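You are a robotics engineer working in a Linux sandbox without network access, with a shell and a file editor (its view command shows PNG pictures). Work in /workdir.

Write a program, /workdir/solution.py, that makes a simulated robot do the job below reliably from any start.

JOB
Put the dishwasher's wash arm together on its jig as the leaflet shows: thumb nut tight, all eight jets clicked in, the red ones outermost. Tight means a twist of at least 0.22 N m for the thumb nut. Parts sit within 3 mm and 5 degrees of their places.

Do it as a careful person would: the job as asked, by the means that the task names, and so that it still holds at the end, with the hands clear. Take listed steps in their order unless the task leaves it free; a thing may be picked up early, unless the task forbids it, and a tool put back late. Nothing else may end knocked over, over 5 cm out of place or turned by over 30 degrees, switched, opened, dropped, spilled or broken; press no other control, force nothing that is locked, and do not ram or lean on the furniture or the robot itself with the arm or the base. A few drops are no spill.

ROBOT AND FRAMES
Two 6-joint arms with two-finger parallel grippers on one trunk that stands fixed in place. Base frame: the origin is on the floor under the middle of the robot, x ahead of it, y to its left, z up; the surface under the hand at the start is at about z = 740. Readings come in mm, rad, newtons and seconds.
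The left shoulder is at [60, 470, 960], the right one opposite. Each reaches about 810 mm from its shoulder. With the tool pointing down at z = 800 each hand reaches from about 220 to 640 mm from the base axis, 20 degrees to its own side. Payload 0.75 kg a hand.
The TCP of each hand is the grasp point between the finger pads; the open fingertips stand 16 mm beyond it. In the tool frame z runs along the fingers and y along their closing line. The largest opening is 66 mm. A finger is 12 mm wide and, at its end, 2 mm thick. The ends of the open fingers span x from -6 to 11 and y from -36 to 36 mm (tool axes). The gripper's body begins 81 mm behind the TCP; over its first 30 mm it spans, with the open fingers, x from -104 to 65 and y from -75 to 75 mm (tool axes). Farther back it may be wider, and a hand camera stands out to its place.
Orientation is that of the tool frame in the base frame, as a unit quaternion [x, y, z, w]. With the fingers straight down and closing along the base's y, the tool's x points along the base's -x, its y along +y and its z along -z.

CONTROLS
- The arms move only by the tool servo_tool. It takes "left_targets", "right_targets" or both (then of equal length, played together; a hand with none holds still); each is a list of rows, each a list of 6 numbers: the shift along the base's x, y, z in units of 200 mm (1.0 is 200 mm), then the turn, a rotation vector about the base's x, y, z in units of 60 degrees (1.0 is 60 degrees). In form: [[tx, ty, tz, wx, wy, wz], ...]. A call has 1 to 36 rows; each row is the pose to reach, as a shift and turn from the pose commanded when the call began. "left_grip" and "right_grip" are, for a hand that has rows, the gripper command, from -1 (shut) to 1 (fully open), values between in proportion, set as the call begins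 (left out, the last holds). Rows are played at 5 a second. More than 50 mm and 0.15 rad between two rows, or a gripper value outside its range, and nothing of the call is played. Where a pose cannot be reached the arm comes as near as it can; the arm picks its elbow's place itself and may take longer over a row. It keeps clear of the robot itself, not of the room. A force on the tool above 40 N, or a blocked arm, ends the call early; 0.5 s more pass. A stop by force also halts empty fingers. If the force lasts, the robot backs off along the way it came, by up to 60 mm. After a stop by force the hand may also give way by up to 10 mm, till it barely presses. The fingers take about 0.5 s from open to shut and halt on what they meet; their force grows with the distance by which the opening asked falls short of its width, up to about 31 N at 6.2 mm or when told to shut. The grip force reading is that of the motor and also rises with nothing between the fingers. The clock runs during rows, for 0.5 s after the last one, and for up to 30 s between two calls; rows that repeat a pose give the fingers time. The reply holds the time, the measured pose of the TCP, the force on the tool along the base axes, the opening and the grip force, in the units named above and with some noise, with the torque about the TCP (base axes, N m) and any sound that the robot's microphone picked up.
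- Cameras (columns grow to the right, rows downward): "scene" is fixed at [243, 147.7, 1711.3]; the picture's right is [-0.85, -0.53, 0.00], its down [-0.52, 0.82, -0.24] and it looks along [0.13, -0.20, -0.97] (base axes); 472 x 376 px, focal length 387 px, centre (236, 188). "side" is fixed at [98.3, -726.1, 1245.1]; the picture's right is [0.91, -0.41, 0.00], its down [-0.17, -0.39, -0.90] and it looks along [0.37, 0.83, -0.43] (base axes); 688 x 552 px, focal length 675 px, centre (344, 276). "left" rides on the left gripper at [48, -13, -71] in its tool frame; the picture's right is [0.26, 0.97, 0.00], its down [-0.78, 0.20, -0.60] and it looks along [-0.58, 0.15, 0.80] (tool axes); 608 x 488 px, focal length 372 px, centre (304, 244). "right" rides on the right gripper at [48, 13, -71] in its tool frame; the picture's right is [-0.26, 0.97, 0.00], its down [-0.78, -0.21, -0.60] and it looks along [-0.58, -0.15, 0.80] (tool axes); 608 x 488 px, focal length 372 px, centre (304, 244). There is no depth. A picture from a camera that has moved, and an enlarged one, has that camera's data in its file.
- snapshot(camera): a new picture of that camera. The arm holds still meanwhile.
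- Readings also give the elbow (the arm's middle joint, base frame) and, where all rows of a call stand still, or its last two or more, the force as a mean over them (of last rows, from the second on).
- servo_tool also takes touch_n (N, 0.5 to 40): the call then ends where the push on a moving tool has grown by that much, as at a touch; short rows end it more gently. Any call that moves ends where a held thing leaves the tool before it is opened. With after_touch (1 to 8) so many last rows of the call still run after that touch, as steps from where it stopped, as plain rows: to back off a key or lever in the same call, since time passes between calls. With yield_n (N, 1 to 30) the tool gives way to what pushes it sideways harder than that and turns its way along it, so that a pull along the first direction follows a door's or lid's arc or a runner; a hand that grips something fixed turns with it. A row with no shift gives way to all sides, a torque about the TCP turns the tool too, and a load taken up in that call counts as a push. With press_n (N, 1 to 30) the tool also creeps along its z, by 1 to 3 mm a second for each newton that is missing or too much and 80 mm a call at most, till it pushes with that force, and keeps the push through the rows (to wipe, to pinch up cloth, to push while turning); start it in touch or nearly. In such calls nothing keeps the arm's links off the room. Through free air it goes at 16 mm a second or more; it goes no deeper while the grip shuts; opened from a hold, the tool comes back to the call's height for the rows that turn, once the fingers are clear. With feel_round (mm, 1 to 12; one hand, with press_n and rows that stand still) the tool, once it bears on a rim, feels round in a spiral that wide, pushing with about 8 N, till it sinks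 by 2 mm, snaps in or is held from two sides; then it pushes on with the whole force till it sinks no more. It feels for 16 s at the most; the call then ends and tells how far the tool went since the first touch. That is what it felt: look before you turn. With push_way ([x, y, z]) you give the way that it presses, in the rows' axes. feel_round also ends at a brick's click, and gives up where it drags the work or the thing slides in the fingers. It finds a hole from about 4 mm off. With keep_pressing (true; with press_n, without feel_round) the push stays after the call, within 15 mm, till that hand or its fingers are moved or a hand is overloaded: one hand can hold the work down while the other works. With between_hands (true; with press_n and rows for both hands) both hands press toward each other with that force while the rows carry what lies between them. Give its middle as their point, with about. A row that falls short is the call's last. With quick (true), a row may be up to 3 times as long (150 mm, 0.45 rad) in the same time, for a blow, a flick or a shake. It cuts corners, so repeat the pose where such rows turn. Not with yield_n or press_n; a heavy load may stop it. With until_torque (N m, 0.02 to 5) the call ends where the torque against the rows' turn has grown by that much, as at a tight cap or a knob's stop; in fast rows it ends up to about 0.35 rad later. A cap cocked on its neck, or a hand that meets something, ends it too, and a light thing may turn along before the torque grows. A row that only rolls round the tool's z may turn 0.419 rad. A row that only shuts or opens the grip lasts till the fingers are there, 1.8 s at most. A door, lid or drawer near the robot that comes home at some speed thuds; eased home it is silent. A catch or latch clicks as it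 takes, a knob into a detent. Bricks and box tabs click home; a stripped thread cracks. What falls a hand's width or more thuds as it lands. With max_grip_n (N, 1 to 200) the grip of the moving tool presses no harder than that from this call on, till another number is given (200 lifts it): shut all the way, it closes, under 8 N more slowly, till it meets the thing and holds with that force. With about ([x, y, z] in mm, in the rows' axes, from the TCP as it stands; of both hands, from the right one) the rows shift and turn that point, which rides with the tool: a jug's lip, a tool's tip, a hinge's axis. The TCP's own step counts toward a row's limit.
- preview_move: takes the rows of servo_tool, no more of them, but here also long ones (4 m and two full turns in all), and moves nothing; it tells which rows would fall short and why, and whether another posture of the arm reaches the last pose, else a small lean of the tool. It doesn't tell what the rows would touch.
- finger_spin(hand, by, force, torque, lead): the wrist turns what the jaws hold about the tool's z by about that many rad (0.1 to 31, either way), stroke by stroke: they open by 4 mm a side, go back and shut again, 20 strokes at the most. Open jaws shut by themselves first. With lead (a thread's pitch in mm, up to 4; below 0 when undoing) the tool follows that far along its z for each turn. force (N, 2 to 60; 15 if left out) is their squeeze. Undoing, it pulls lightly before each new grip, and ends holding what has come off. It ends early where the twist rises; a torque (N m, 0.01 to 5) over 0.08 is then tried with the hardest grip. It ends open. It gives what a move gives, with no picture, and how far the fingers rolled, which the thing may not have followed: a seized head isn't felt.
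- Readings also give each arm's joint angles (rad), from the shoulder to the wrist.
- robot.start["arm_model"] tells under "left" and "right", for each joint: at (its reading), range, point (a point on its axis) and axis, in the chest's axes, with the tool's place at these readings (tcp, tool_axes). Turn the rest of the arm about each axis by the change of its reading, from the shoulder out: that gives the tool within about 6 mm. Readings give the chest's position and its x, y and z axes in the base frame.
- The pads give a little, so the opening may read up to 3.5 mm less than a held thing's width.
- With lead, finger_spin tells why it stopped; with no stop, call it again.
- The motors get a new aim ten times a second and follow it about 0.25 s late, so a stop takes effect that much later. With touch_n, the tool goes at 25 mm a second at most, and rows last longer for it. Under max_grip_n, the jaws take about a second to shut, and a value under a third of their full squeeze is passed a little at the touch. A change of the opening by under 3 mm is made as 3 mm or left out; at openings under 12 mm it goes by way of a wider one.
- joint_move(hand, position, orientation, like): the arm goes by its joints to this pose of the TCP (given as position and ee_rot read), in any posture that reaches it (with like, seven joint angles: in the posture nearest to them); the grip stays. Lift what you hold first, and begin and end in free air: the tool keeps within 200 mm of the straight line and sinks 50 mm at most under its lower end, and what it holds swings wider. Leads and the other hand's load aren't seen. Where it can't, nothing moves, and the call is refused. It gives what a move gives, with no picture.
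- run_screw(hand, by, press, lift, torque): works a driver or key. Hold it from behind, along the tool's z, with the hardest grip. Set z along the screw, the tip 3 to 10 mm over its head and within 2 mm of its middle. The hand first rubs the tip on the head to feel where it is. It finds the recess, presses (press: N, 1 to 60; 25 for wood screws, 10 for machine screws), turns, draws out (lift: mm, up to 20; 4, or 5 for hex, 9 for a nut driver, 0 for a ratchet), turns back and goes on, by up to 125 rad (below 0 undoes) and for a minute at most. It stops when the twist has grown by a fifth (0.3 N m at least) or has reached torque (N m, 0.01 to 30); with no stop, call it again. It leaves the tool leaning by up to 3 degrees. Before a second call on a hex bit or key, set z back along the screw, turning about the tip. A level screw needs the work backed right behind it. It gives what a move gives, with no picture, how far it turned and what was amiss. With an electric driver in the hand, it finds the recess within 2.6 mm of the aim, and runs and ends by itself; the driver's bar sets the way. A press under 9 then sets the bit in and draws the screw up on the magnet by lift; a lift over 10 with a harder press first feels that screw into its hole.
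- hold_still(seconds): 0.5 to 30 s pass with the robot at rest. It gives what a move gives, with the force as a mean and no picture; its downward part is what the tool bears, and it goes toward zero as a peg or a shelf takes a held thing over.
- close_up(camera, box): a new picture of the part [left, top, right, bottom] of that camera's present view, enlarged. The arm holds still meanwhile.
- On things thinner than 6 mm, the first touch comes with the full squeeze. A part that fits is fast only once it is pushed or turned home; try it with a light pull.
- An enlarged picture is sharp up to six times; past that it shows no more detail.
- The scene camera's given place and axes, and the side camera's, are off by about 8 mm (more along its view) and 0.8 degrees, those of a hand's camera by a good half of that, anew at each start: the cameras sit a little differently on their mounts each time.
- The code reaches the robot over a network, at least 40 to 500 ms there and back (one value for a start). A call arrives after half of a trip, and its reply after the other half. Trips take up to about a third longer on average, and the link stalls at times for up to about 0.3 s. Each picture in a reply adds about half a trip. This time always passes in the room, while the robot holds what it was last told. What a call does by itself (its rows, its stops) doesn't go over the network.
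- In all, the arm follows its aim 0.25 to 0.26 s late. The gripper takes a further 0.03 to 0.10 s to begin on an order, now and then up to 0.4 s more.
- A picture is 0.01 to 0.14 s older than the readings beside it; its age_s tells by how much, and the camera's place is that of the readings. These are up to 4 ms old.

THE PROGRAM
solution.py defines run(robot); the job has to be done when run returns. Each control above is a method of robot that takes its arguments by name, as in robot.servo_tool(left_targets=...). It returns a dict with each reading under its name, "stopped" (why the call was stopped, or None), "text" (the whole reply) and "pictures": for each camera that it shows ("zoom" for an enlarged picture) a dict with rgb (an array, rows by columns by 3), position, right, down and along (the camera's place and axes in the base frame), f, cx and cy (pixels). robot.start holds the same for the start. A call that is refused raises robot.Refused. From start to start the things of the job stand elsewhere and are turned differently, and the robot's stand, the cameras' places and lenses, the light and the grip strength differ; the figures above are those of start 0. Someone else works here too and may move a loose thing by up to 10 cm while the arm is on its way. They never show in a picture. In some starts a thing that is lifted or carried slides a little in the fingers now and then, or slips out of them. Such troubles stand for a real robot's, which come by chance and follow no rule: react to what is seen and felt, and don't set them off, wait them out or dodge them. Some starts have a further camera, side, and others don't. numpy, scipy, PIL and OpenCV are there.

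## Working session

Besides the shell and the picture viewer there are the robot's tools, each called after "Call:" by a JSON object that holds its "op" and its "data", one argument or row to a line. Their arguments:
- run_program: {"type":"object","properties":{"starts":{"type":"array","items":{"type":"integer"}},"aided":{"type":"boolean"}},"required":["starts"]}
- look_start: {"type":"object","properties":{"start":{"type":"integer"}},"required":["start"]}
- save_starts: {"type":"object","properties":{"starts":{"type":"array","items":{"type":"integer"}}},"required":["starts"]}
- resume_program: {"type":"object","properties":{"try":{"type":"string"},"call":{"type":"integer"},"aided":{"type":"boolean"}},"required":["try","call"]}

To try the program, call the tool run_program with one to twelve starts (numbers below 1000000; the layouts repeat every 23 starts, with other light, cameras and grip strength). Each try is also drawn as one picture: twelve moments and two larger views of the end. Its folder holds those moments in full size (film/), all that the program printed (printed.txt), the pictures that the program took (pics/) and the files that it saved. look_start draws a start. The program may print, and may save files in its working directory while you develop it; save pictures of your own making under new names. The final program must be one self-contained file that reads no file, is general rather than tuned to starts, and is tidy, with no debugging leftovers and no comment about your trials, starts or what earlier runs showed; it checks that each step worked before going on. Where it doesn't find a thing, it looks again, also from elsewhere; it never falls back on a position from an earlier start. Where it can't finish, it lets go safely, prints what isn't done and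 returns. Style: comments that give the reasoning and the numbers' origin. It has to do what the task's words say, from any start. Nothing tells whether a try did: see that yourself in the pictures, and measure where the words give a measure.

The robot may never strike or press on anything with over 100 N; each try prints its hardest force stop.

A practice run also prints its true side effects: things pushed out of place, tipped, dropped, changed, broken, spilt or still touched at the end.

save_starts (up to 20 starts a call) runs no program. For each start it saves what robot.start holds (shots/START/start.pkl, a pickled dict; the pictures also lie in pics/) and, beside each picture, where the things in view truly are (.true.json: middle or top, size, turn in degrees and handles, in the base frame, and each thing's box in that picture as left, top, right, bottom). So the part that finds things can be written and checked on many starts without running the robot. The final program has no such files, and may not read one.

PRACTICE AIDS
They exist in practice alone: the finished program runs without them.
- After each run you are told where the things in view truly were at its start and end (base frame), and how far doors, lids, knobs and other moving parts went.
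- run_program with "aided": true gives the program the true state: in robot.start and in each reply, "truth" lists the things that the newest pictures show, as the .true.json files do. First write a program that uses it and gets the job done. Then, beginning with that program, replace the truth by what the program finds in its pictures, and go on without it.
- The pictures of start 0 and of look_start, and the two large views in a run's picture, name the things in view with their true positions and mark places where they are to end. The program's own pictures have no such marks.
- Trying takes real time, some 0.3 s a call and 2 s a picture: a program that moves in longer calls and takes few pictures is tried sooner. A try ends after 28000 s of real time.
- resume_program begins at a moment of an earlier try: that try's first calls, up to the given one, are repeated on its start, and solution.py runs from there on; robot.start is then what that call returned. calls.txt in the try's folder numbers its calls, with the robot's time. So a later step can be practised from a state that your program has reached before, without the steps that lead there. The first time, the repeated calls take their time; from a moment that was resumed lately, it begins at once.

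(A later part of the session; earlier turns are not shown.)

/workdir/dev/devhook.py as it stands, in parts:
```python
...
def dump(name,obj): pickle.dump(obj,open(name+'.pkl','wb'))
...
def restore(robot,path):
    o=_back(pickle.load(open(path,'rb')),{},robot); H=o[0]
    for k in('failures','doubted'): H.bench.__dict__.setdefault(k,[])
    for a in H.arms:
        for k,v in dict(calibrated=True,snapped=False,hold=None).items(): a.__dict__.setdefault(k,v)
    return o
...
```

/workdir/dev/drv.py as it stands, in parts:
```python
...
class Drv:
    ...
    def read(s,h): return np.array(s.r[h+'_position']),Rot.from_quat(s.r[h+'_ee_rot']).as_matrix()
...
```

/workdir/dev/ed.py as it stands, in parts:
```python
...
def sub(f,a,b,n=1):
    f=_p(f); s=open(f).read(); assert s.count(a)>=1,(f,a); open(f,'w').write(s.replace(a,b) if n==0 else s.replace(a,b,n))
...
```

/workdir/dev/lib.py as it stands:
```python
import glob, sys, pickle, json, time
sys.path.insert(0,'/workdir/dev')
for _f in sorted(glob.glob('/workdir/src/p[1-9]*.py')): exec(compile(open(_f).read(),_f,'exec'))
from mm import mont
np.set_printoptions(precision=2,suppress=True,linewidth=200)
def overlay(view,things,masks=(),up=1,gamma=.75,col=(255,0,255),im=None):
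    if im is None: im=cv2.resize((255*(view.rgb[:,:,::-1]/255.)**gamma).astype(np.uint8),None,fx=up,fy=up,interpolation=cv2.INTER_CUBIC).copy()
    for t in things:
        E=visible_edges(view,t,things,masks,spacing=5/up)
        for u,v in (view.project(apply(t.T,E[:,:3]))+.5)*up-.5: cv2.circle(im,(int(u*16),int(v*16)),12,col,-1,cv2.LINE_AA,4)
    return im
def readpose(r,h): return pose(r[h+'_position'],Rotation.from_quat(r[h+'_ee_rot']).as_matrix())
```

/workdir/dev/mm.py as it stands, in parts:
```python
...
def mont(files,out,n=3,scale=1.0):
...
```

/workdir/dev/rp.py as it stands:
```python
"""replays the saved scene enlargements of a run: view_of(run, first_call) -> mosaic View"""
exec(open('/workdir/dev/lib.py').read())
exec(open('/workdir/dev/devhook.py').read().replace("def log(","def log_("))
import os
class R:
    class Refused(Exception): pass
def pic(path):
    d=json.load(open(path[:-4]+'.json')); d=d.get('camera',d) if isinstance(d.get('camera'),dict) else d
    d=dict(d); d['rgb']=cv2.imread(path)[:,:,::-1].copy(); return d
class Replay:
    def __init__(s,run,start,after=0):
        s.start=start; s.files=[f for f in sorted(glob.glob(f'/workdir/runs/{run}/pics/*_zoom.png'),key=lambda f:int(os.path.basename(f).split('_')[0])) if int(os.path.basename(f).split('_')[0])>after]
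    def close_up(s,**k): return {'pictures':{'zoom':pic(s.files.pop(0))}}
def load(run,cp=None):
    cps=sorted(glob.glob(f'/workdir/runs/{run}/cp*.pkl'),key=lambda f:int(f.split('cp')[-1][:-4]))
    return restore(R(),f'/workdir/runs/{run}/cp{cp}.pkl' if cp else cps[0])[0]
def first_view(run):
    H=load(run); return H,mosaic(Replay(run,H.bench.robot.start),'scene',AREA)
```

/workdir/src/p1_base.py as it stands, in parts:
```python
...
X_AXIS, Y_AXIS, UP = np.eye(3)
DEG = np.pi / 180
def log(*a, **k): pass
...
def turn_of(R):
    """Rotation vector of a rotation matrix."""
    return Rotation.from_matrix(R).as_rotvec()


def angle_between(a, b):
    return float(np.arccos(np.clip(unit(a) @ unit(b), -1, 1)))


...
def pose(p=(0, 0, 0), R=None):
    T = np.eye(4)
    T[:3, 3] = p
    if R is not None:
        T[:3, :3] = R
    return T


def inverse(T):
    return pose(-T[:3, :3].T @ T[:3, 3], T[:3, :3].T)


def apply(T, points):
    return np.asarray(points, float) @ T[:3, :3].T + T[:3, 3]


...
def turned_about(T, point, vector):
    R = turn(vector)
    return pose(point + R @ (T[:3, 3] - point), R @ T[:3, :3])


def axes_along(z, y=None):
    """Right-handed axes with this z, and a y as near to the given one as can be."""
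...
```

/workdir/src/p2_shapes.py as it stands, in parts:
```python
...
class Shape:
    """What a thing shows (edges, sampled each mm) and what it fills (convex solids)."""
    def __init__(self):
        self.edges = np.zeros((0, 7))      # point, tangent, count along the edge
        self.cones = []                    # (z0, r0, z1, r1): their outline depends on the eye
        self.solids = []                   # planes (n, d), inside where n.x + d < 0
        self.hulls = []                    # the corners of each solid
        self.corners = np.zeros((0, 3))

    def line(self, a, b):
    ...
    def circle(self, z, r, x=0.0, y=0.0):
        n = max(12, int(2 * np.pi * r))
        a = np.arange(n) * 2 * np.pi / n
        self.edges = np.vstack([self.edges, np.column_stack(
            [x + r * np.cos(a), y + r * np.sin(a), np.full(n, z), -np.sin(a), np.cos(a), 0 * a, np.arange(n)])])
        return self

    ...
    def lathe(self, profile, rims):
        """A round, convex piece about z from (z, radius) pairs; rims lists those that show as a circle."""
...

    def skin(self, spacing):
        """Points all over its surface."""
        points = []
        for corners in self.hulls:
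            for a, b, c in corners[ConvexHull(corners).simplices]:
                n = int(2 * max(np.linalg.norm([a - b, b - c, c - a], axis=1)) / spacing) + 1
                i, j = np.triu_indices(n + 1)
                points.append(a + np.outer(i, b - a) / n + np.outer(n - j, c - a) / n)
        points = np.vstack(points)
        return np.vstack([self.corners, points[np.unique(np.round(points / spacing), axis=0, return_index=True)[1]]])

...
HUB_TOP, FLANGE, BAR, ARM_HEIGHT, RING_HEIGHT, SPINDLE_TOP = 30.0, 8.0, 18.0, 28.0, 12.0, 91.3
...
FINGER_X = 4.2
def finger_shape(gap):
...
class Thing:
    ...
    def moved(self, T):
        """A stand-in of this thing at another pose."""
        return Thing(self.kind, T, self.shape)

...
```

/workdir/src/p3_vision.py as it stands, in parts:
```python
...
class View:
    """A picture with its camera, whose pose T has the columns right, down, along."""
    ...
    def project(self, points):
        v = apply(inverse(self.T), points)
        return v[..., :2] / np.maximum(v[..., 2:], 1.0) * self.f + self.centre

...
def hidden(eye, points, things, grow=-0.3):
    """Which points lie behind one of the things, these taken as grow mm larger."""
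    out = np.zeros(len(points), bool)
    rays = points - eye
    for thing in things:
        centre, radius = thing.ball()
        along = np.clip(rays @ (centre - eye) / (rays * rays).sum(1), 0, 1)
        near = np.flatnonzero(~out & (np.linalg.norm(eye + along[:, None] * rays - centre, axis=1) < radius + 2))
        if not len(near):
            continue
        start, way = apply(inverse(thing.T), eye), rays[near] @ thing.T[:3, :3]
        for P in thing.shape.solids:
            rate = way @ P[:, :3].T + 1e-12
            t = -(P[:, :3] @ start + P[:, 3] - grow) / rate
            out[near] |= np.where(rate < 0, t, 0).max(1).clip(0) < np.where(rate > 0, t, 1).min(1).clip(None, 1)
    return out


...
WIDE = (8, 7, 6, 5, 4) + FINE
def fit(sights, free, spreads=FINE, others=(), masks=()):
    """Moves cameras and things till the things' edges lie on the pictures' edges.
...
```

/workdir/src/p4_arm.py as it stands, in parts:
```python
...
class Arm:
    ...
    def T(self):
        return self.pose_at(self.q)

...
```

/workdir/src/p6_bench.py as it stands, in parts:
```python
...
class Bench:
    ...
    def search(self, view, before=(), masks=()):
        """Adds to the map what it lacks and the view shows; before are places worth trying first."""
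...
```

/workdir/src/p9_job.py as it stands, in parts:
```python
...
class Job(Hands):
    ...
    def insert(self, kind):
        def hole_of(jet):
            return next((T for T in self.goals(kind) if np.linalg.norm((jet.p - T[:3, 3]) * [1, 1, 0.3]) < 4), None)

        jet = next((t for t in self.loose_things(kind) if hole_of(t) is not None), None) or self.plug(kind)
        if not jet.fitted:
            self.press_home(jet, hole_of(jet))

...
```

View /workdir/dev/m.png

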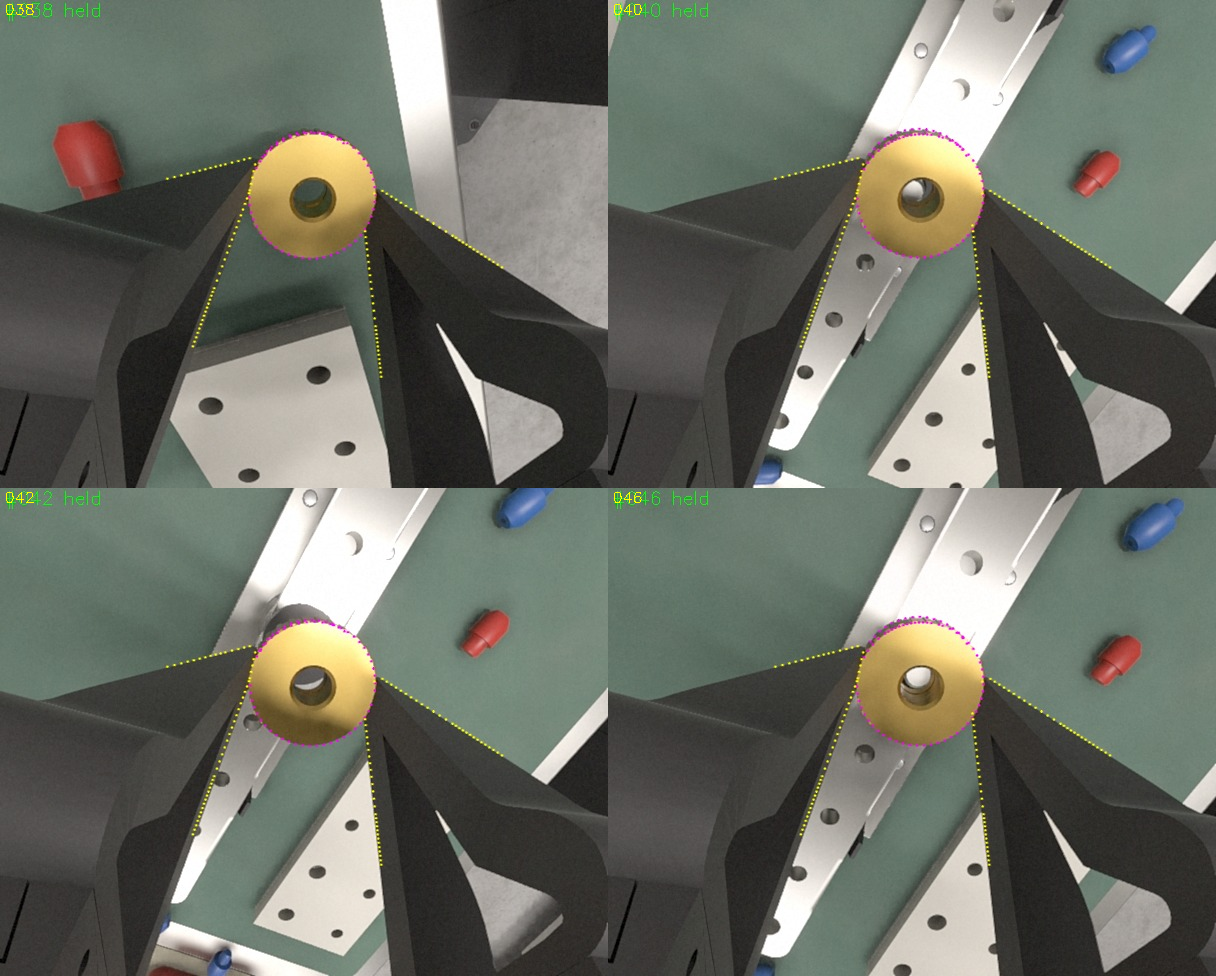

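```bash
cd /workdir && cat dev/ed.py; ls runs/031_start33/pics | sed -n '1,200p' | grep png | tr '\n' ' ' | cut -c1-1500; echo; grep -h "CHECKPOINT thumb nut over\|CHECKPOINT thrust ring over\|CHECKPOINT bush over" runs/0{25,26,27,28,29,30,31}*/log.txt | wc -l; sed -n '236,256p' runs/031_start33/calls.txt | cut -c1-120
```

```text
def _p(f): return f if f.startswith('/') else '/workdir/src/'+f+('' if f.endswith('.py') else '.py')
def sub(f,a,b,n=1):
    f=_p(f); s=open(f).read(); assert s.count(a)>=1,(f,a); open(f,'w').write(s.replace(a,b) if n==0 else s.replace(a,b,n))
def between(f,a,b,new):
    f=_p(f); s=open(f).read(); i=s.index(a); j=len(s) if b is None else s.index(b,i); open(f,'w').write(s[:i]+new+s[j:])
000_left.png 000_right.png 000_scene.png 000_side.png 009_zoom.png 010_zoom.png 011_zoom.png 012_zoom.png 013_zoom.png 014_zoom.png 015_zoom.png 016_zoom.png 017_zoom.png 018_zoom.png 019_zoom.png 020_zoom.png 024_left.png 026_left.png 029_left.png 031_left.png 033_left.png 036_left.png 039_left.png 044_right.png 046_right.png 049_right.png 051_right.png 053_right.png 056_right.png 059_right.png 065_left.png 067_left.png 069_left.png 094_left.png 096_left.png 113_right.png 117_zoom.png 118_zoom.png 119_zoom.png 120_zoom.png 121_zoom.png 122_zoom.png 123_zoom.png 124_zoom.png 125_zoom.png 129_right.png 131_right.png 140_right.png 144_right.png 146_right.png 168_right.png 171_right.png 174_right.png 189_right.png 191_right.png 193_right.png 219_right.png 227_left.png 229_left.png 238_left.png 240_left.png 264_left.png 268_left.png 270_left.png 278_left.png 281_left.png 283_left.png 285_left.png 287_left.png 290_left.png 305_zoom.png 306_zoom.png 307_zoom.png 308_zoom.png 309_zoom.png 310_zoom.png 311_zoom.png 312_zoom.png 313_zoom.png 319_left.png 321_left.png 334_left.png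 336_left.png 338_left.png 355_left.png 359_left.png 513_left.png 521_right.png 523_right.png 531_right.png 534_right.png 557_right.png 559_right.png 566_right.png 569_right.png 583_right.png 585_right.png 593_right.png 598_right.png 600_right.png 

56
236 322.0 s snapshot
237 323.8 s servo_tool
238 324.6 s servo_tool
239 325.5 s servo_tool
240 326.3 s servo_tool
241 327.1 s servo_tool
242 328.9 s servo_tool
243 330.9 s servo_tool
244 331.0 s snapshot
245 334.8 s servo_tool
246 335.0 s snapshot
247 336.4 s servo_tool
248 336.5 s snapshot
249 338.0 s servo_tool
250 338.1 s snapshot
251 339.5 s servo_tool
252 339.6 s snapshot
253 341.3 s servo_tool
254 344.8 s servo_tool
255 344.9 s snapshot
256 345.9 s servo_toolgrep: runs/026*/log.txt: No such file or directory
grep: runs/028*/log.txt: No such file or directory
```

```bash
cd /workdir && cat > dev/h1.py <<'E'
"""collects pictures of held things: list of dict(run,kind,planned,mount,gap,files)"""
exec(open('/workdir/dev/rp.py').read())
import re
out=[]
for d in sorted(glob.glob('/workdir/runs/0[23]*')):
    run=os.path.basename(d)
    if run<'025' or not os.path.exists(d+'/log.txt') or not os.path.exists(d+'/calls.txt'): continue
    calls=[l.split() for l in open(d+'/calls.txt')]
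    shots=[int(c[0]) for c in calls if len(c)>3 and c[3] in('snapshot','close_up')]
    files=[f for f in sorted(glob.glob(d+'/pics/*.png'),key=lambda f:int(os.path.basename(f).split('_')[0])) if not os.path.basename(f).startswith('000_')]
    if len(files)!=len(shots): print(run,len(files),len(shots)); continue
    L=open(d+'/log.txt').read().splitlines()
    for i,l in enumerate(L):
        m=re.search(r'CHECKPOINT (.*) over call (\d+)',l)
        if not m: continue
        kind,n=m[1],int(m[2])
        try: H,plan=restore(R(),f'{d}/cp{n}.pkl')
        except Exception as e: print(run,n,e); continue
        k=0
        for l2 in L[i+1:]:
            if ' held ' in l2: k+=1
            elif not any(w in l2 for w in (' look ','line up')): break
        j=sum(s<=n for s in shots); arm=plan.arm
        out.append(dict(run=run,kind=kind,planned=plan.hold.in_hand,in_hand=arm.in_hand,mount=arm.mount,gap=arm.gap,files=files[j-1:j+k],lean=angle_between(arm.T[:3,2],-UP)/DEG))
pickle.dump(out,open('/workdir/dev/held.pkl','wb'))
from collections import Counter
print(Counter(o['kind'] for o in out))
E
python dev/h1.py
```

```text
027_start8 1 38
029_start8 14 48
030_start8 8 42
Counter({'blue jet': 99, 'red jet': 28, 'thumb nut': 20, 'bush': 18, 'wash arm': 17, 'thrust ring': 17})
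```

```bash
cd /workdir && cat > dev/h2.py <<'E'
exec(open('/workdir/dev/rp.py').read())
D=pickle.load(open('/workdir/dev/held.pkl','rb'))
ims=[]
for kind,n in(('thumb nut',6),('thrust ring',3),('bush',3)):
  for o in [o for o in D if o['kind']==kind][-n:]:
    v=View(pic(o['files'][min(1,len(o['files'])-1)]),o['mount']); t=Thing(kind,o['in_hand'])
    c=v.project(apply(t.T,[0,0,12.]))
    im=(255*(v.rgb[:,:,::-1]/255.)**.6).astype(np.uint8)
    x,y=(c-75).astype(int); im=cv2.resize(im[y:y+150,x:x+150],None,fx=2,fy=2,interpolation=cv2.INTER_CUBIC).copy()
    cv2.putText(im,'%s l%d'%(o['run'][-7:],o['lean']),(4,14),0,.5,(0,255,0),1); ims.append(im)
mont(ims,'/workdir/dev/m.png',4)
E
python dev/h2.py
```

```text
(no output)
```

View /workdir/dev/m.png

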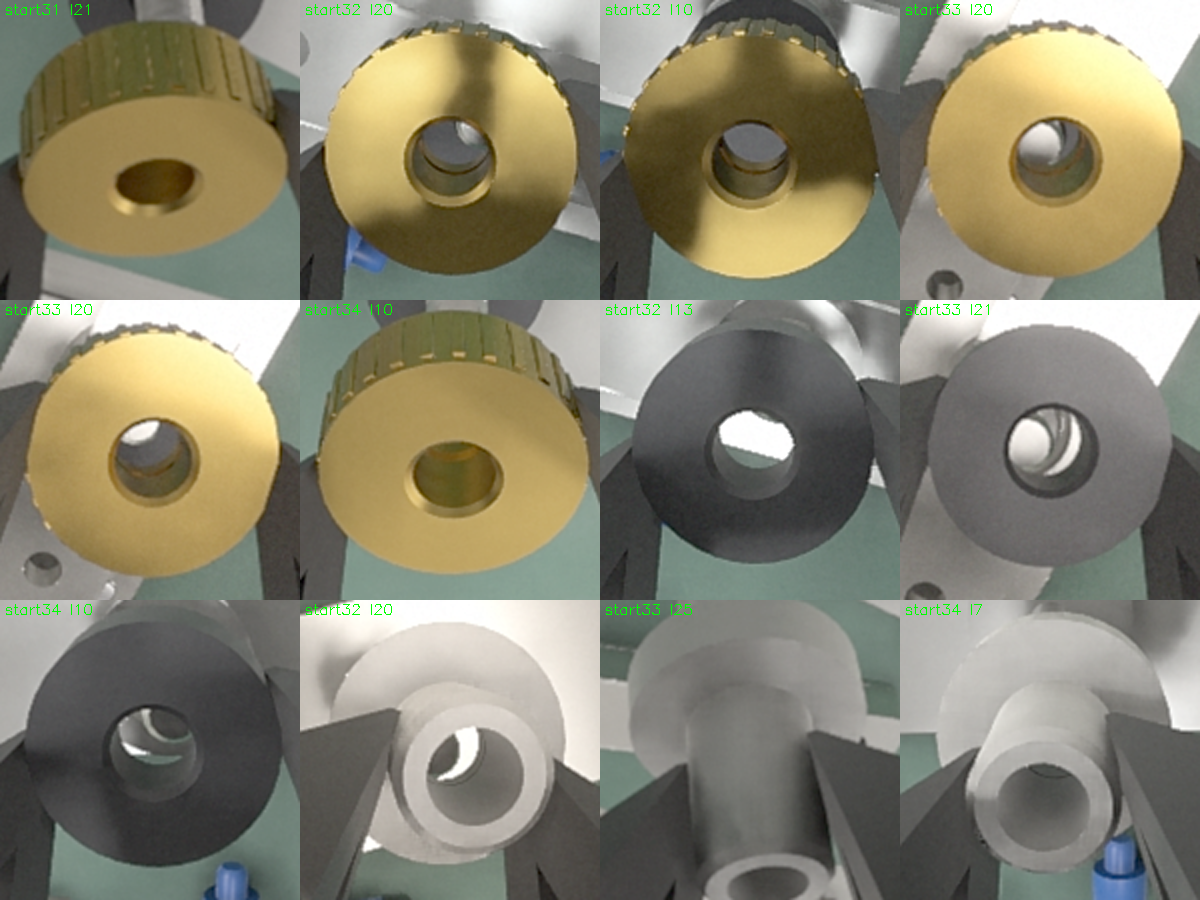

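```bash
cd /workdir && cp -r src src_bak9 && python - <<'E'
import sys; sys.path.insert(0,'dev')
from ed import *
sub('p2_shapes',"""        self.hulls = []                    # the corners of each solid
""","""        self.hulls = []                    # the corners of each solid
        self.bore = None                   # (z0, z1, r) of a hole that one can see through
""")
sub('p2_shapes',"""    def skin(self, spacing):""","""    def bored(self, z0, z1, r):
        \"\"\"Seen from above, a round part's tilt shows best in where the lower end of its bore lies.\"\"\"
        self.bore = z0, z1, r
        return self.circle(z0, r)

    def skin(self, spacing):""")
sub('p3_vision',"""        start, way = apply(inverse(thing.T), eye), rays[near] @ thing.T[:3, :3]
""","""        start, way = apply(inverse(thing.T), eye), rays[near] @ thing.T[:3, :3]
        if thing.shape.bore:
            *ends, r = thing.shape.bore
            walled = np.max([np.hypot(*(start + way * (z - start[2]) / way[:, 2:]).T[:2]) for z in ends], axis=0) > r - grow
            near, way = near[walled], way[walled]
""")
E
cat > dev/h3.py <<'E'
exec(open('/workdir/dev/rp.py').read())
D=pickle.load(open('/workdir/dev/held.pkl','rb'))
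def see(view,thing,in_hand,gap):
    fingers=[Thing("fingers", pose(), finger_shape(gap + 1))]
    pivot, results = np.array([FINGER_X, 0, 14]), []
    for swing in (0, 12, -12, 25, -25):
        guess = thing.moved(turned_about(in_hand, pivot, swing * DEG * Y_AXIS))
        turns = np.diag([0.03, 0.1, 0.03])
        basis = np.block([[np.diag([2, 0.4, 2]), np.cross(turns, guess.p - pivot).T], [np.zeros((3, 3)), turns]])
        results.append((fit({view: [guess]}, {guess: basis}, WIDE, masks=fingers)[0][guess][0], guess.T))
        if results[-1][0] > 0.75: break
    return max(results, key=lambda r: r[0])
views={}
def trial(kind,shape,verbose=False,see=see):
    rows=[]; sc=[]; sh=[]; first=[]; ims=[]
    for o in [o for o in D if o['kind']==kind]:
        T=o['planned']; ax=[]
        for f in o['files']:
            if f not in views: views[f]=View(pic(f),o['mount'])
            v=views[f]; s,T=see(v,Thing(kind,T,shape),T,o['gap']); sh.append(s)
            a=turn_of(axes_along(T[:3,2],Y_AXIS)@axes_along(o['planned'][:3,2],Y_AXIS).T)/DEG; ax.append(a)
        ax=np.array(ax); d=np.linalg.norm(np.diff(ax,axis=0),axis=1); sc+=list(d); first.append(ax[0])
        if verbose: print(o['run'],'l%d'%o['lean'],'view %d'%(angle_between(o['mount'][:3,3]-T[:3,3],T[:3,2])/DEG),ax[:,1].round(1),ax[:,0].round(1))
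        c=v.project(apply(T,[0,0,12.])); im=overlay(v,[Thing(kind,T,shape)],up=2); x,y=(2*c-150).astype(int); ims.append(im[y:y+300,x:x+300])
    sc=np.array(sc); print(kind,'jump rms %.2f max %.1f n>2.3: %d/%d share %.2f first mean'%(np.sqrt((sc**2).mean()),sc.max(),(sc>2.3).sum(),len(sc),np.mean(sh)),np.mean(first,0),np.std(first,0))
    return ims
def nut(rt=16.8,zb=None,rb=5,ch=None,low=17):
    s=Shape().lathe([(0, 11), (6, 11)], [0]).lathe([(6, low), (18, rt)], [0, 1])
    if ch: s.circle(18,ch)
    if zb is not None: s.bored(zb,17,rb)
    return s
if __name__=='__main__':
    trial('thumb nut',nut(),True)
    trial('thumb nut',nut(ch=6.3))
    trial('thumb nut',nut(zb=0))
    trial('thumb nut',nut(zb=1,ch=6.3))
    mont(trial('thumb nut',nut(zb=0,ch=6.3),True)[-12:],'/workdir/dev/m.png',4)
E
OMP_NUM_THREADS=1 python dev/h3.py
```

```text
025_start10 l14 view 19 [0.5 2. ] [2.2 2.4]
025_start4 l3 view 24 [1.1 1.9] [-1.2 -1.3]
025_start6 l44 view 65 [-0.   0.1] [0.2 0.1]
025_start7 l16 view 15 [-0.2  0.2  0.1] [0.5 1.2 1.6]
025_start9 l19 view 15 [-4.2  1.2  1.4] [1.2 1.1 0.1]
031_start23 l12 view 11 [-2.4 -2.   0.1  0.6  1.6 -1.2] [1.1 1.5 2.4 0.6 2.5 3.7]
031_start23 l7 view 16 [2.7 3.4] [-1.  -0.7]
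031_start24 l18 view 10 [-3.7 -0.3 -3.4 -1.4] [-2.3 -3.  -4.1 -3.7]
031_start25 l17 view 15 [-1.9  1.6  2.8] [ 1.4 -0.2 -1.6]
031_start26 l15 view 38 [0.3 0.6 0.7] [ 0.1 -0.2  0.1]
031_start27 l6 view 23 [-0.   1.7  1.8] [ 0.3 -0.1  0. ]
031_start28 l18 view 9 [2. 3.] [-1.8 -2.6]
031_start29 l37 view 14 [ 2.5 -1.6 -3.1 -3.3] [2.1 2.  0.2 1. ]
031_start30 l16 view 9 [-0.3 -0. ] [-1.5 -1.3]
031_start31 l21 view 45 [-0.1  0.3 -0.3] [-0.5 -0.5 -0.6]
031_start32 l20 view 9 [-4.6 -4.  -2.6 -4.1  0.3 -4.1] [2.  3.1 2.9 3.6 1.5 3. ]
031_start32 l10 view 9 [ 3.8  2.5 -3.3 -2.5] [-0.3  0.8  3.4  3.7]
031_start33 l20 view 9 [-4.9  0.2 -4.2 -4.6  0.5 -5. ] [-2.1 -0.3 -2.6 -3.6 -0.8 -2.5]
031_start33 l20 view 10 [-5.1 -0.1 -2.2] [-2.2 -1.9 -3.2]
031_start34 l10 view 32 [ 0.9 -0.1] [-0.4  0.2]
thumb nut jump rms 2.94 max 6.4 n>2.3: 16/45 share 0.88 first mean [-0.1  -0.68  0.04] [1.42 2.61 0.54]
thumb nut jump rms 2.20 max 4.7 n>2.3: 15/45 share 0.87 first mean [-0.01 -0.03  0.06] [1.41 1.59 0.5 ]
thumb nut jump rms 2.34 max 5.6 n>2.3: 15/45 share 0.85 first mean [ 0.02 -0.59  0.05] [1.13 1.53 0.44]
thumb nut jump rms 5.23 max 24.1 n>2.3: 8/45 share 0.87 first mean [-0.02  0.4   0.05] [0.89 1.18 0.34]
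025_start10 l14 view 19 [0.4 1.9] [2.1 1.9]
025_start4 l3 view 24 [1.5 2.1] [-1.1 -1.2]
025_start6 l44 view 65 [-0.   0.1] [0.2 0.1]
025_start7 l16 view 15 [-0.4  0.2  0.3] [0.2 0.  0.9]
025_start9 l19 view 13 [-0.7 -0.5 -1.3] [1.  1.2 1.3]
031_start23 l12 view 12 [-0.4  1.3  2.  -0.   1.4 -0.1] [1.6 3.4 3.1 1.2 2.5 1.8]
031_start23 l7 view 16 [1.6 3.2] [-0.8  0.1]
031_start24 l18 view 11 [-2.9  0.  -3.3  0.2] [-1.9 -3.5 -3.9 -2.9]
031_start25 l17 view 13 [0.4 1.8 0.6] [ 0.2  0.1 -0.1]
031_start26 l15 view 38 [0.4 0.6 0.7] [ 0.1 -0.1  0.1]
031_start27 l6 view 23 [0.8 1.8 1.8] [ 0.2 -0.1 -0. ]
031_start28 l18 view 9 [1.6 2.6] [-1.2 -2.8]
031_start29 l37 view 13 [ 0.3 -1.6 -2.4 -3.1] [1.8 2.4 1.2 1.5]
031_start30 l16 view 9 [-0.2 -0.4] [-1.4 -1.6]
031_start31 l21 view 45 [-0.   0.3 -0.3] [-0.5 -0.5 -0.6]
031_start32 l20 view 12 [-0.7  1.2 -0.  -3.9 -0.3 -0.6] [1.4 1.6 1.8 2.6 1.5 1.2]
031_start32 l10 view 16 [2.2 3.5 2.1 4.4] [-0.2 -0.1  0.3 -0.2]
031_start33 l20 view 13 [-1.   0.5 -1.1  0.4  1.1 -1.2] [-0.5 -0.5 -0.5 -0.7 -0.1  0.1]
031_start33 l20 view 9 [-1.6  0.3 -3.9] [-0.8 -1.5 -2.8]
031_start34 l10 view 32 [ 1.  -0.1] [-0.2  0.1]
thumb nut jump rms 1.92 max 4.4 n>2.3: 9/45 share 0.85 first mean [0.01 0.11 0.06] [1.08 1.17 0.42]
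```

```bash
cd /workdir && cat > dev/h4.py <<'E'
exec(open('/workdir/dev/h3.py').read().split("if __name__")[0])
def mk(sx,sy,stop=0.75,hand=0.0,swings=(0, 12, -12, 25, -25)):
  def see(view,thing,in_hand,gap):
    fingers=[Thing("fingers", pose(), finger_shape(gap + 1))]
    pivot, results = np.array([FINGER_X, 0, 14]), []
    for swing in swings:
        guess = thing.moved(turned_about(in_hand, pivot, swing * DEG * Y_AXIS))
        turns = np.diag([sx, sy, sx])
        basis = np.block([[np.diag([2, 0.4, 2]), np.cross(turns, guess.p - pivot).T], [np.zeros((3, 3)), turns]])
        results.append((fit({view: [guess]}, {guess: basis}, WIDE, masks=fingers)[0][guess][0]-hand*(swing!=0), guess.T))
        if results[-1][0] > stop: break
    return max(results, key=lambda r: r[0])
  return see
def recover(kind,shape,see):
    out=[]
    for sw in (7,-7,15,-15,25,-25):
        e=[]
        for o in [o for o in D if o['kind']==kind]:
            T=turned_about(o['planned'],np.array([FINGER_X, 0, 14]),sw*DEG*Y_AXIS)
            for f in o['files'][:2]: T=see(views[f],Thing(kind,T,shape),T,o['gap'])[1]
            e.append(angle_between(T[:3,2],o['planned'][:3,2])/DEG)
        out.append('%d: %.1f/%d'%(sw,np.median(e),(np.array(e)>5).sum()))
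    print('    recover',*out,sep='  ')
if __name__=='__main__':
  for name,s in (('old',nut()),('bore',nut(zb=0,ch=6.3)),('bore.5',nut(zb=0.6,ch=6.3,low=17.3))):
    for a in ((.03,.1),(.01,.03),(.006,.015),(.006,.015,.8,.05)):
        print(name,a,end=' '); trial('thumb nut',s,see=mk(*a)); recover('thumb nut',s,mk(*a))
E
OMP_NUM_THREADS=1 python dev/h4.py
```

```text
old (0.03, 0.1) thumb nut jump rms 2.94 max 6.4 n>2.3: 16/45 share 0.88 first mean [-0.1  -0.68  0.04] [1.42 2.61 0.54]
    recover  7: 2.0/0  -7: 2.6/3  15: 1.9/0  -15: 2.9/8  25: 1.9/1  -25: 2.3/7
old (0.01, 0.03) thumb nut jump rms 1.19 max 2.6 n>2.3: 4/45 share 0.89 first mean [-0.04  0.13  0.01] [0.37 1.37 0.12]
    recover  7: 1.2/1  -7: 1.9/3  15: 1.2/0  -15: 1.5/4  25: 1.3/0  -25: 1.6/6
old (0.006, 0.015) thumb nut jump rms 1.97 max 12.3 n>2.3: 1/45 share 0.89 first mean [-0.04  0.25 -0.  ] [0.17 0.48 0.06]
    recover  7: 2.5/1  -7: 3.0/6  15: 1.1/0  -15: 1.4/4  25: 0.8/0  -25: 0.8/4
old (0.006, 0.015, 0.8, 0.05) thumb nut jump rms 5.03 max 24.0 n>2.3: 2/45 share 0.89 first mean [-0.04  0.25 -0.  ] [0.17 0.48 0.06]
    recover  7: 2.5/1  -7: 2.2/4  15: 1.2/1  -15: 1.1/2  25: 0.8/0  -25: 0.8/1
bore (0.03, 0.1) thumb nut jump rms 1.92 max 4.4 n>2.3: 9/45 share 0.85 first mean [0.01 0.11 0.06] [1.08 1.17 0.42]
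    recover  7: 2.1/0  -7: 2.0/0  15: 2.3/0  -15: 2.1/0  25: 2.1/0  -25: 2.5/0
bore (0.01, 0.03) thumb nut jump rms 1.13 max 2.5 n>2.3: 1/45 share 0.86 first mean [0.02 0.11 0.03] [0.44 1.19 0.16]
    recover  7: 1.2/0  -7: 1.6/0  15: 1.5/0  -15: 1.1/0  25: 1.5/0  -25: 1.6/0
bore (0.006, 0.015) thumb nut jump rms 0.74 max 1.3 n>2.3: 0/45 share 0.86 first mean [-0.01  0.2   0.01] [0.17 0.87 0.06]
    recover  7: 2.0/0  -7: 2.3/0  15: 1.0/0  -15: 0.7/0  25: 0.8/0  -25: 0.8/0
bore (0.006, 0.015, 0.8, 0.05) thumb nut jump rms 0.74 max 1.3 n>2.3: 0/45 share 0.86 first mean [-0.01  0.2   0.01] [0.17 0.87 0.06]
    recover  7: 2.0/0  -7: 2.1/0  15: 1.0/0  -15: 0.7/0  25: 0.8/0  -25: 0.8/0
bore.5 (0.03, 0.1) thumb nut jump rms 1.52 max 5.0 n>2.3: 5/45 share 0.86 first mean [-0.11 -0.29  0.  ] [1.05 1.45 0.39]
    recover  7: 1.3/0  -7: 1.3/0  15: 1.3/0  -15: 1.3/0  25: 1.3/0  -25: 1.3/0
bore.5 (0.01, 0.03) thumb nut jump rms 0.92 max 2.7 n>2.3: 2/45 share 0.88 first mean [ 0.01 -0.15  0.01] [0.45 1.15 0.15]
    recover  7: 1.1/0  -7: 1.1/0  15: 1.1/0  -15: 1.0/0  25: 0.9/0  -25: 1.0/0
bore.5 (0.006, 0.015) thumb nut jump rms 0.58 max 1.5 n>2.3: 0/45 share 0.87 first mean [ 0.01 -0.08  0.01] [0.23 0.91 0.08]
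    recover  7: 1.6/0  -7: 1.0/0  15: 0.6/0  -15: 0.8/0  25: 0.7/0  -25: 0.7/0
bore.5 (0.006, 0.015, 0.8, 0.05) thumb nut jump rms 0.58 max 1.5 n>2.3: 0/45 share 0.87 first mean [ 0.01 -0.08  0.01] [0.23 0.91 0.08]
    recover  7: 1.0/0  -7: 1.7/0  15: 0.6/0  -15: 0.8/0  25: 0.7/0  -25: 0.7/0
```

```bash
cd /workdir && cat > dev/h5.py <<'E'
exec(open('/workdir/dev/h4.py').read().rsplit("if __name__",1)[0])
def ring(zb=None,r=5.3):
    s=Shape().lathe([(0, 16), (RING_HEIGHT, 16)], [0, 1]).circle(RING_HEIGHT, 6.1)
    return s if zb is None else s.bored(zb,11.2,r)
def bush(zb=None,r=5.3):
    s=Shape().lathe([(0, 17), (FLANGE, 17)], [0, 1]).lathe([(FLANGE, 9), (32.6, 9), (34, 7.8)], [1]).circle(34, 5.3)
    return s if zb is None else s.bored(zb,34,r)
for kind,shapes in (('thrust ring',[('old',ring()),('b0',ring(0)),('b.8',ring(.8))]),('bush',[('old',bush()),('b.8',bush(.8))]),('wash arm',[('old',None)])):
  for name,s in shapes:
    for a in ((.03,.1),(.006,.015)):
        print(name,a,end=' '); ims=trial(kind,s,see=mk(*a)); recover(kind,s,mk(*a))
  if kind=='thrust ring': keep=ims[-4:]
  if kind=='bush': keep+=ims[-4:]
keep+=trial('thumb nut',nut(zb=0.6,ch=6.3,low=17.3),see=mk(.006,.015))[-4:]
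mont(keep,'/workdir/dev/m.png',4)
E
OMP_NUM_THREADS=1 python dev/h5.py
```

```text
old (0.03, 0.1) thrust ring jump rms 3.32 max 14.4 n>2.3: 5/26 share 0.83 first mean [ 0.17 -0.84  0.13] [1.47 3.39 0.57]
    recover  7: 1.1/1  -7: 1.4/1  15: 1.3/1  -15: 1.3/0  25: 1.3/2  -25: 1.2/0
old (0.006, 0.015) thrust ring jump rms 0.50 max 1.1 n>2.3: 0/26 share 0.84 first mean [-0.    0.02  0.02] [0.15 0.74 0.05]
    recover  7: 1.9/1  -7: 1.6/1  15: 0.8/2  -15: 0.9/1  25: 0.8/1  -25: 0.6/0
b0 (0.03, 0.1) thrust ring jump rms 1.73 max 6.8 n>2.3: 3/26 share 0.81 first mean [ 0.05 -0.16  0.11] [1.18 1.18 0.46]
    recover  7: 1.4/0  -7: 1.4/0  15: 1.4/0  -15: 1.3/0  25: 1.3/0  -25: 1.3/0
b0 (0.006, 0.015) thrust ring jump rms 0.55 max 1.4 n>2.3: 0/26 share 0.83 first mean [-0.02 -0.17  0.02] [0.24 0.81 0.09]
    recover  7: 1.6/1  -7: 1.4/1  15: 0.8/1  -15: 0.8/0  25: 0.6/0  -25: 0.6/0
b.8 (0.03, 0.1) thrust ring jump rms 1.20 max 4.7 n>2.3: 1/26 share 0.85 first mean [ 0.02 -0.04  0.06] [0.96 0.95 0.32]
    recover  7: 1.3/0  -7: 1.4/0  15: 1.4/0  -15: 1.3/0  25: 1.3/0  -25: 1.3/0
b.8 (0.006, 0.015) thrust ring jump rms 0.41 max 0.7 n>2.3: 0/26 share 0.85 first mean [-0.   -0.05  0.02] [0.22 0.6  0.07]
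    recover  7: 1.0/1  -7: 0.7/1  15: 0.8/1  -15: 0.7/0  25: 0.7/0  -25: 0.7/0
old (0.03, 0.1) bush jump rms 0.37 max 1.0 n>2.3: 0/22 share 0.84 first mean [0.1  0.17 0.03] [0.38 0.42 0.13]
    recover  7: 0.4/0  -7: 0.4/0  15: 0.4/0  -15: 0.5/0  25: 0.5/0  -25: 0.5/0
old (0.006, 0.015) bush jump rms 0.32 max 0.9 n>2.3: 0/22 share 0.85 first mean [0.06 0.14 0.02] [0.3  0.38 0.09]
    recover  7: 0.4/0  -7: 0.4/0  15: 0.4/0  -15: 0.4/0  25: 0.4/0  -25: 0.4/0
b.8 (0.03, 0.1) bush jump rms 0.32 max 1.0 n>2.3: 0/22 share 0.85 first mean [0.03 0.1  0.  ] [0.37 0.39 0.12]
    recover  7: 0.5/0  -7: 0.5/0  15: 0.5/0  -15: 0.5/0  25: 0.5/0  -25: 0.5/0
b.8 (0.006, 0.015) bush jump rms 0.28 max 0.8 n>2.3: 0/22 share 0.85 first mean [0.03 0.09 0.  ] [0.31 0.38 0.1 ]
    recover  7: 0.4/0  -7: 0.5/0  15: 0.4/0  -15: 0.4/0  25: 0.4/0  -25: 0.4/0
old (0.03, 0.1) wash arm jump rms 0.97 max 3.1 n>2.3: 2/40 share 0.82 first mean [-0.36  0.2  -0.1 ] [0.66 0.94 0.29]
    recover  7: 1.0/0  -7: 0.9/0  15: 1.0/0  -15: 0.9/0  25: 1.1/0  -25: 0.9/0
old (0.006, 0.015) wash arm jump rms 1.20 max 7.1 n>2.3: 1/40 share 0.82 first mean [-0.13  0.22 -0.04] [0.23 0.87 0.11]
    recover  7: 0.9/1  -7: 0.8/1  15: 0.8/1  -15: 0.8/1  25: 0.8/1  -25: 0.8/1
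thumb nut jump rms 0.58 max 1.5 n>2.3: 0/45 share 0.87 first mean [ 0.01 -0.08  0.01] [0.23 0.91 0.08]
```

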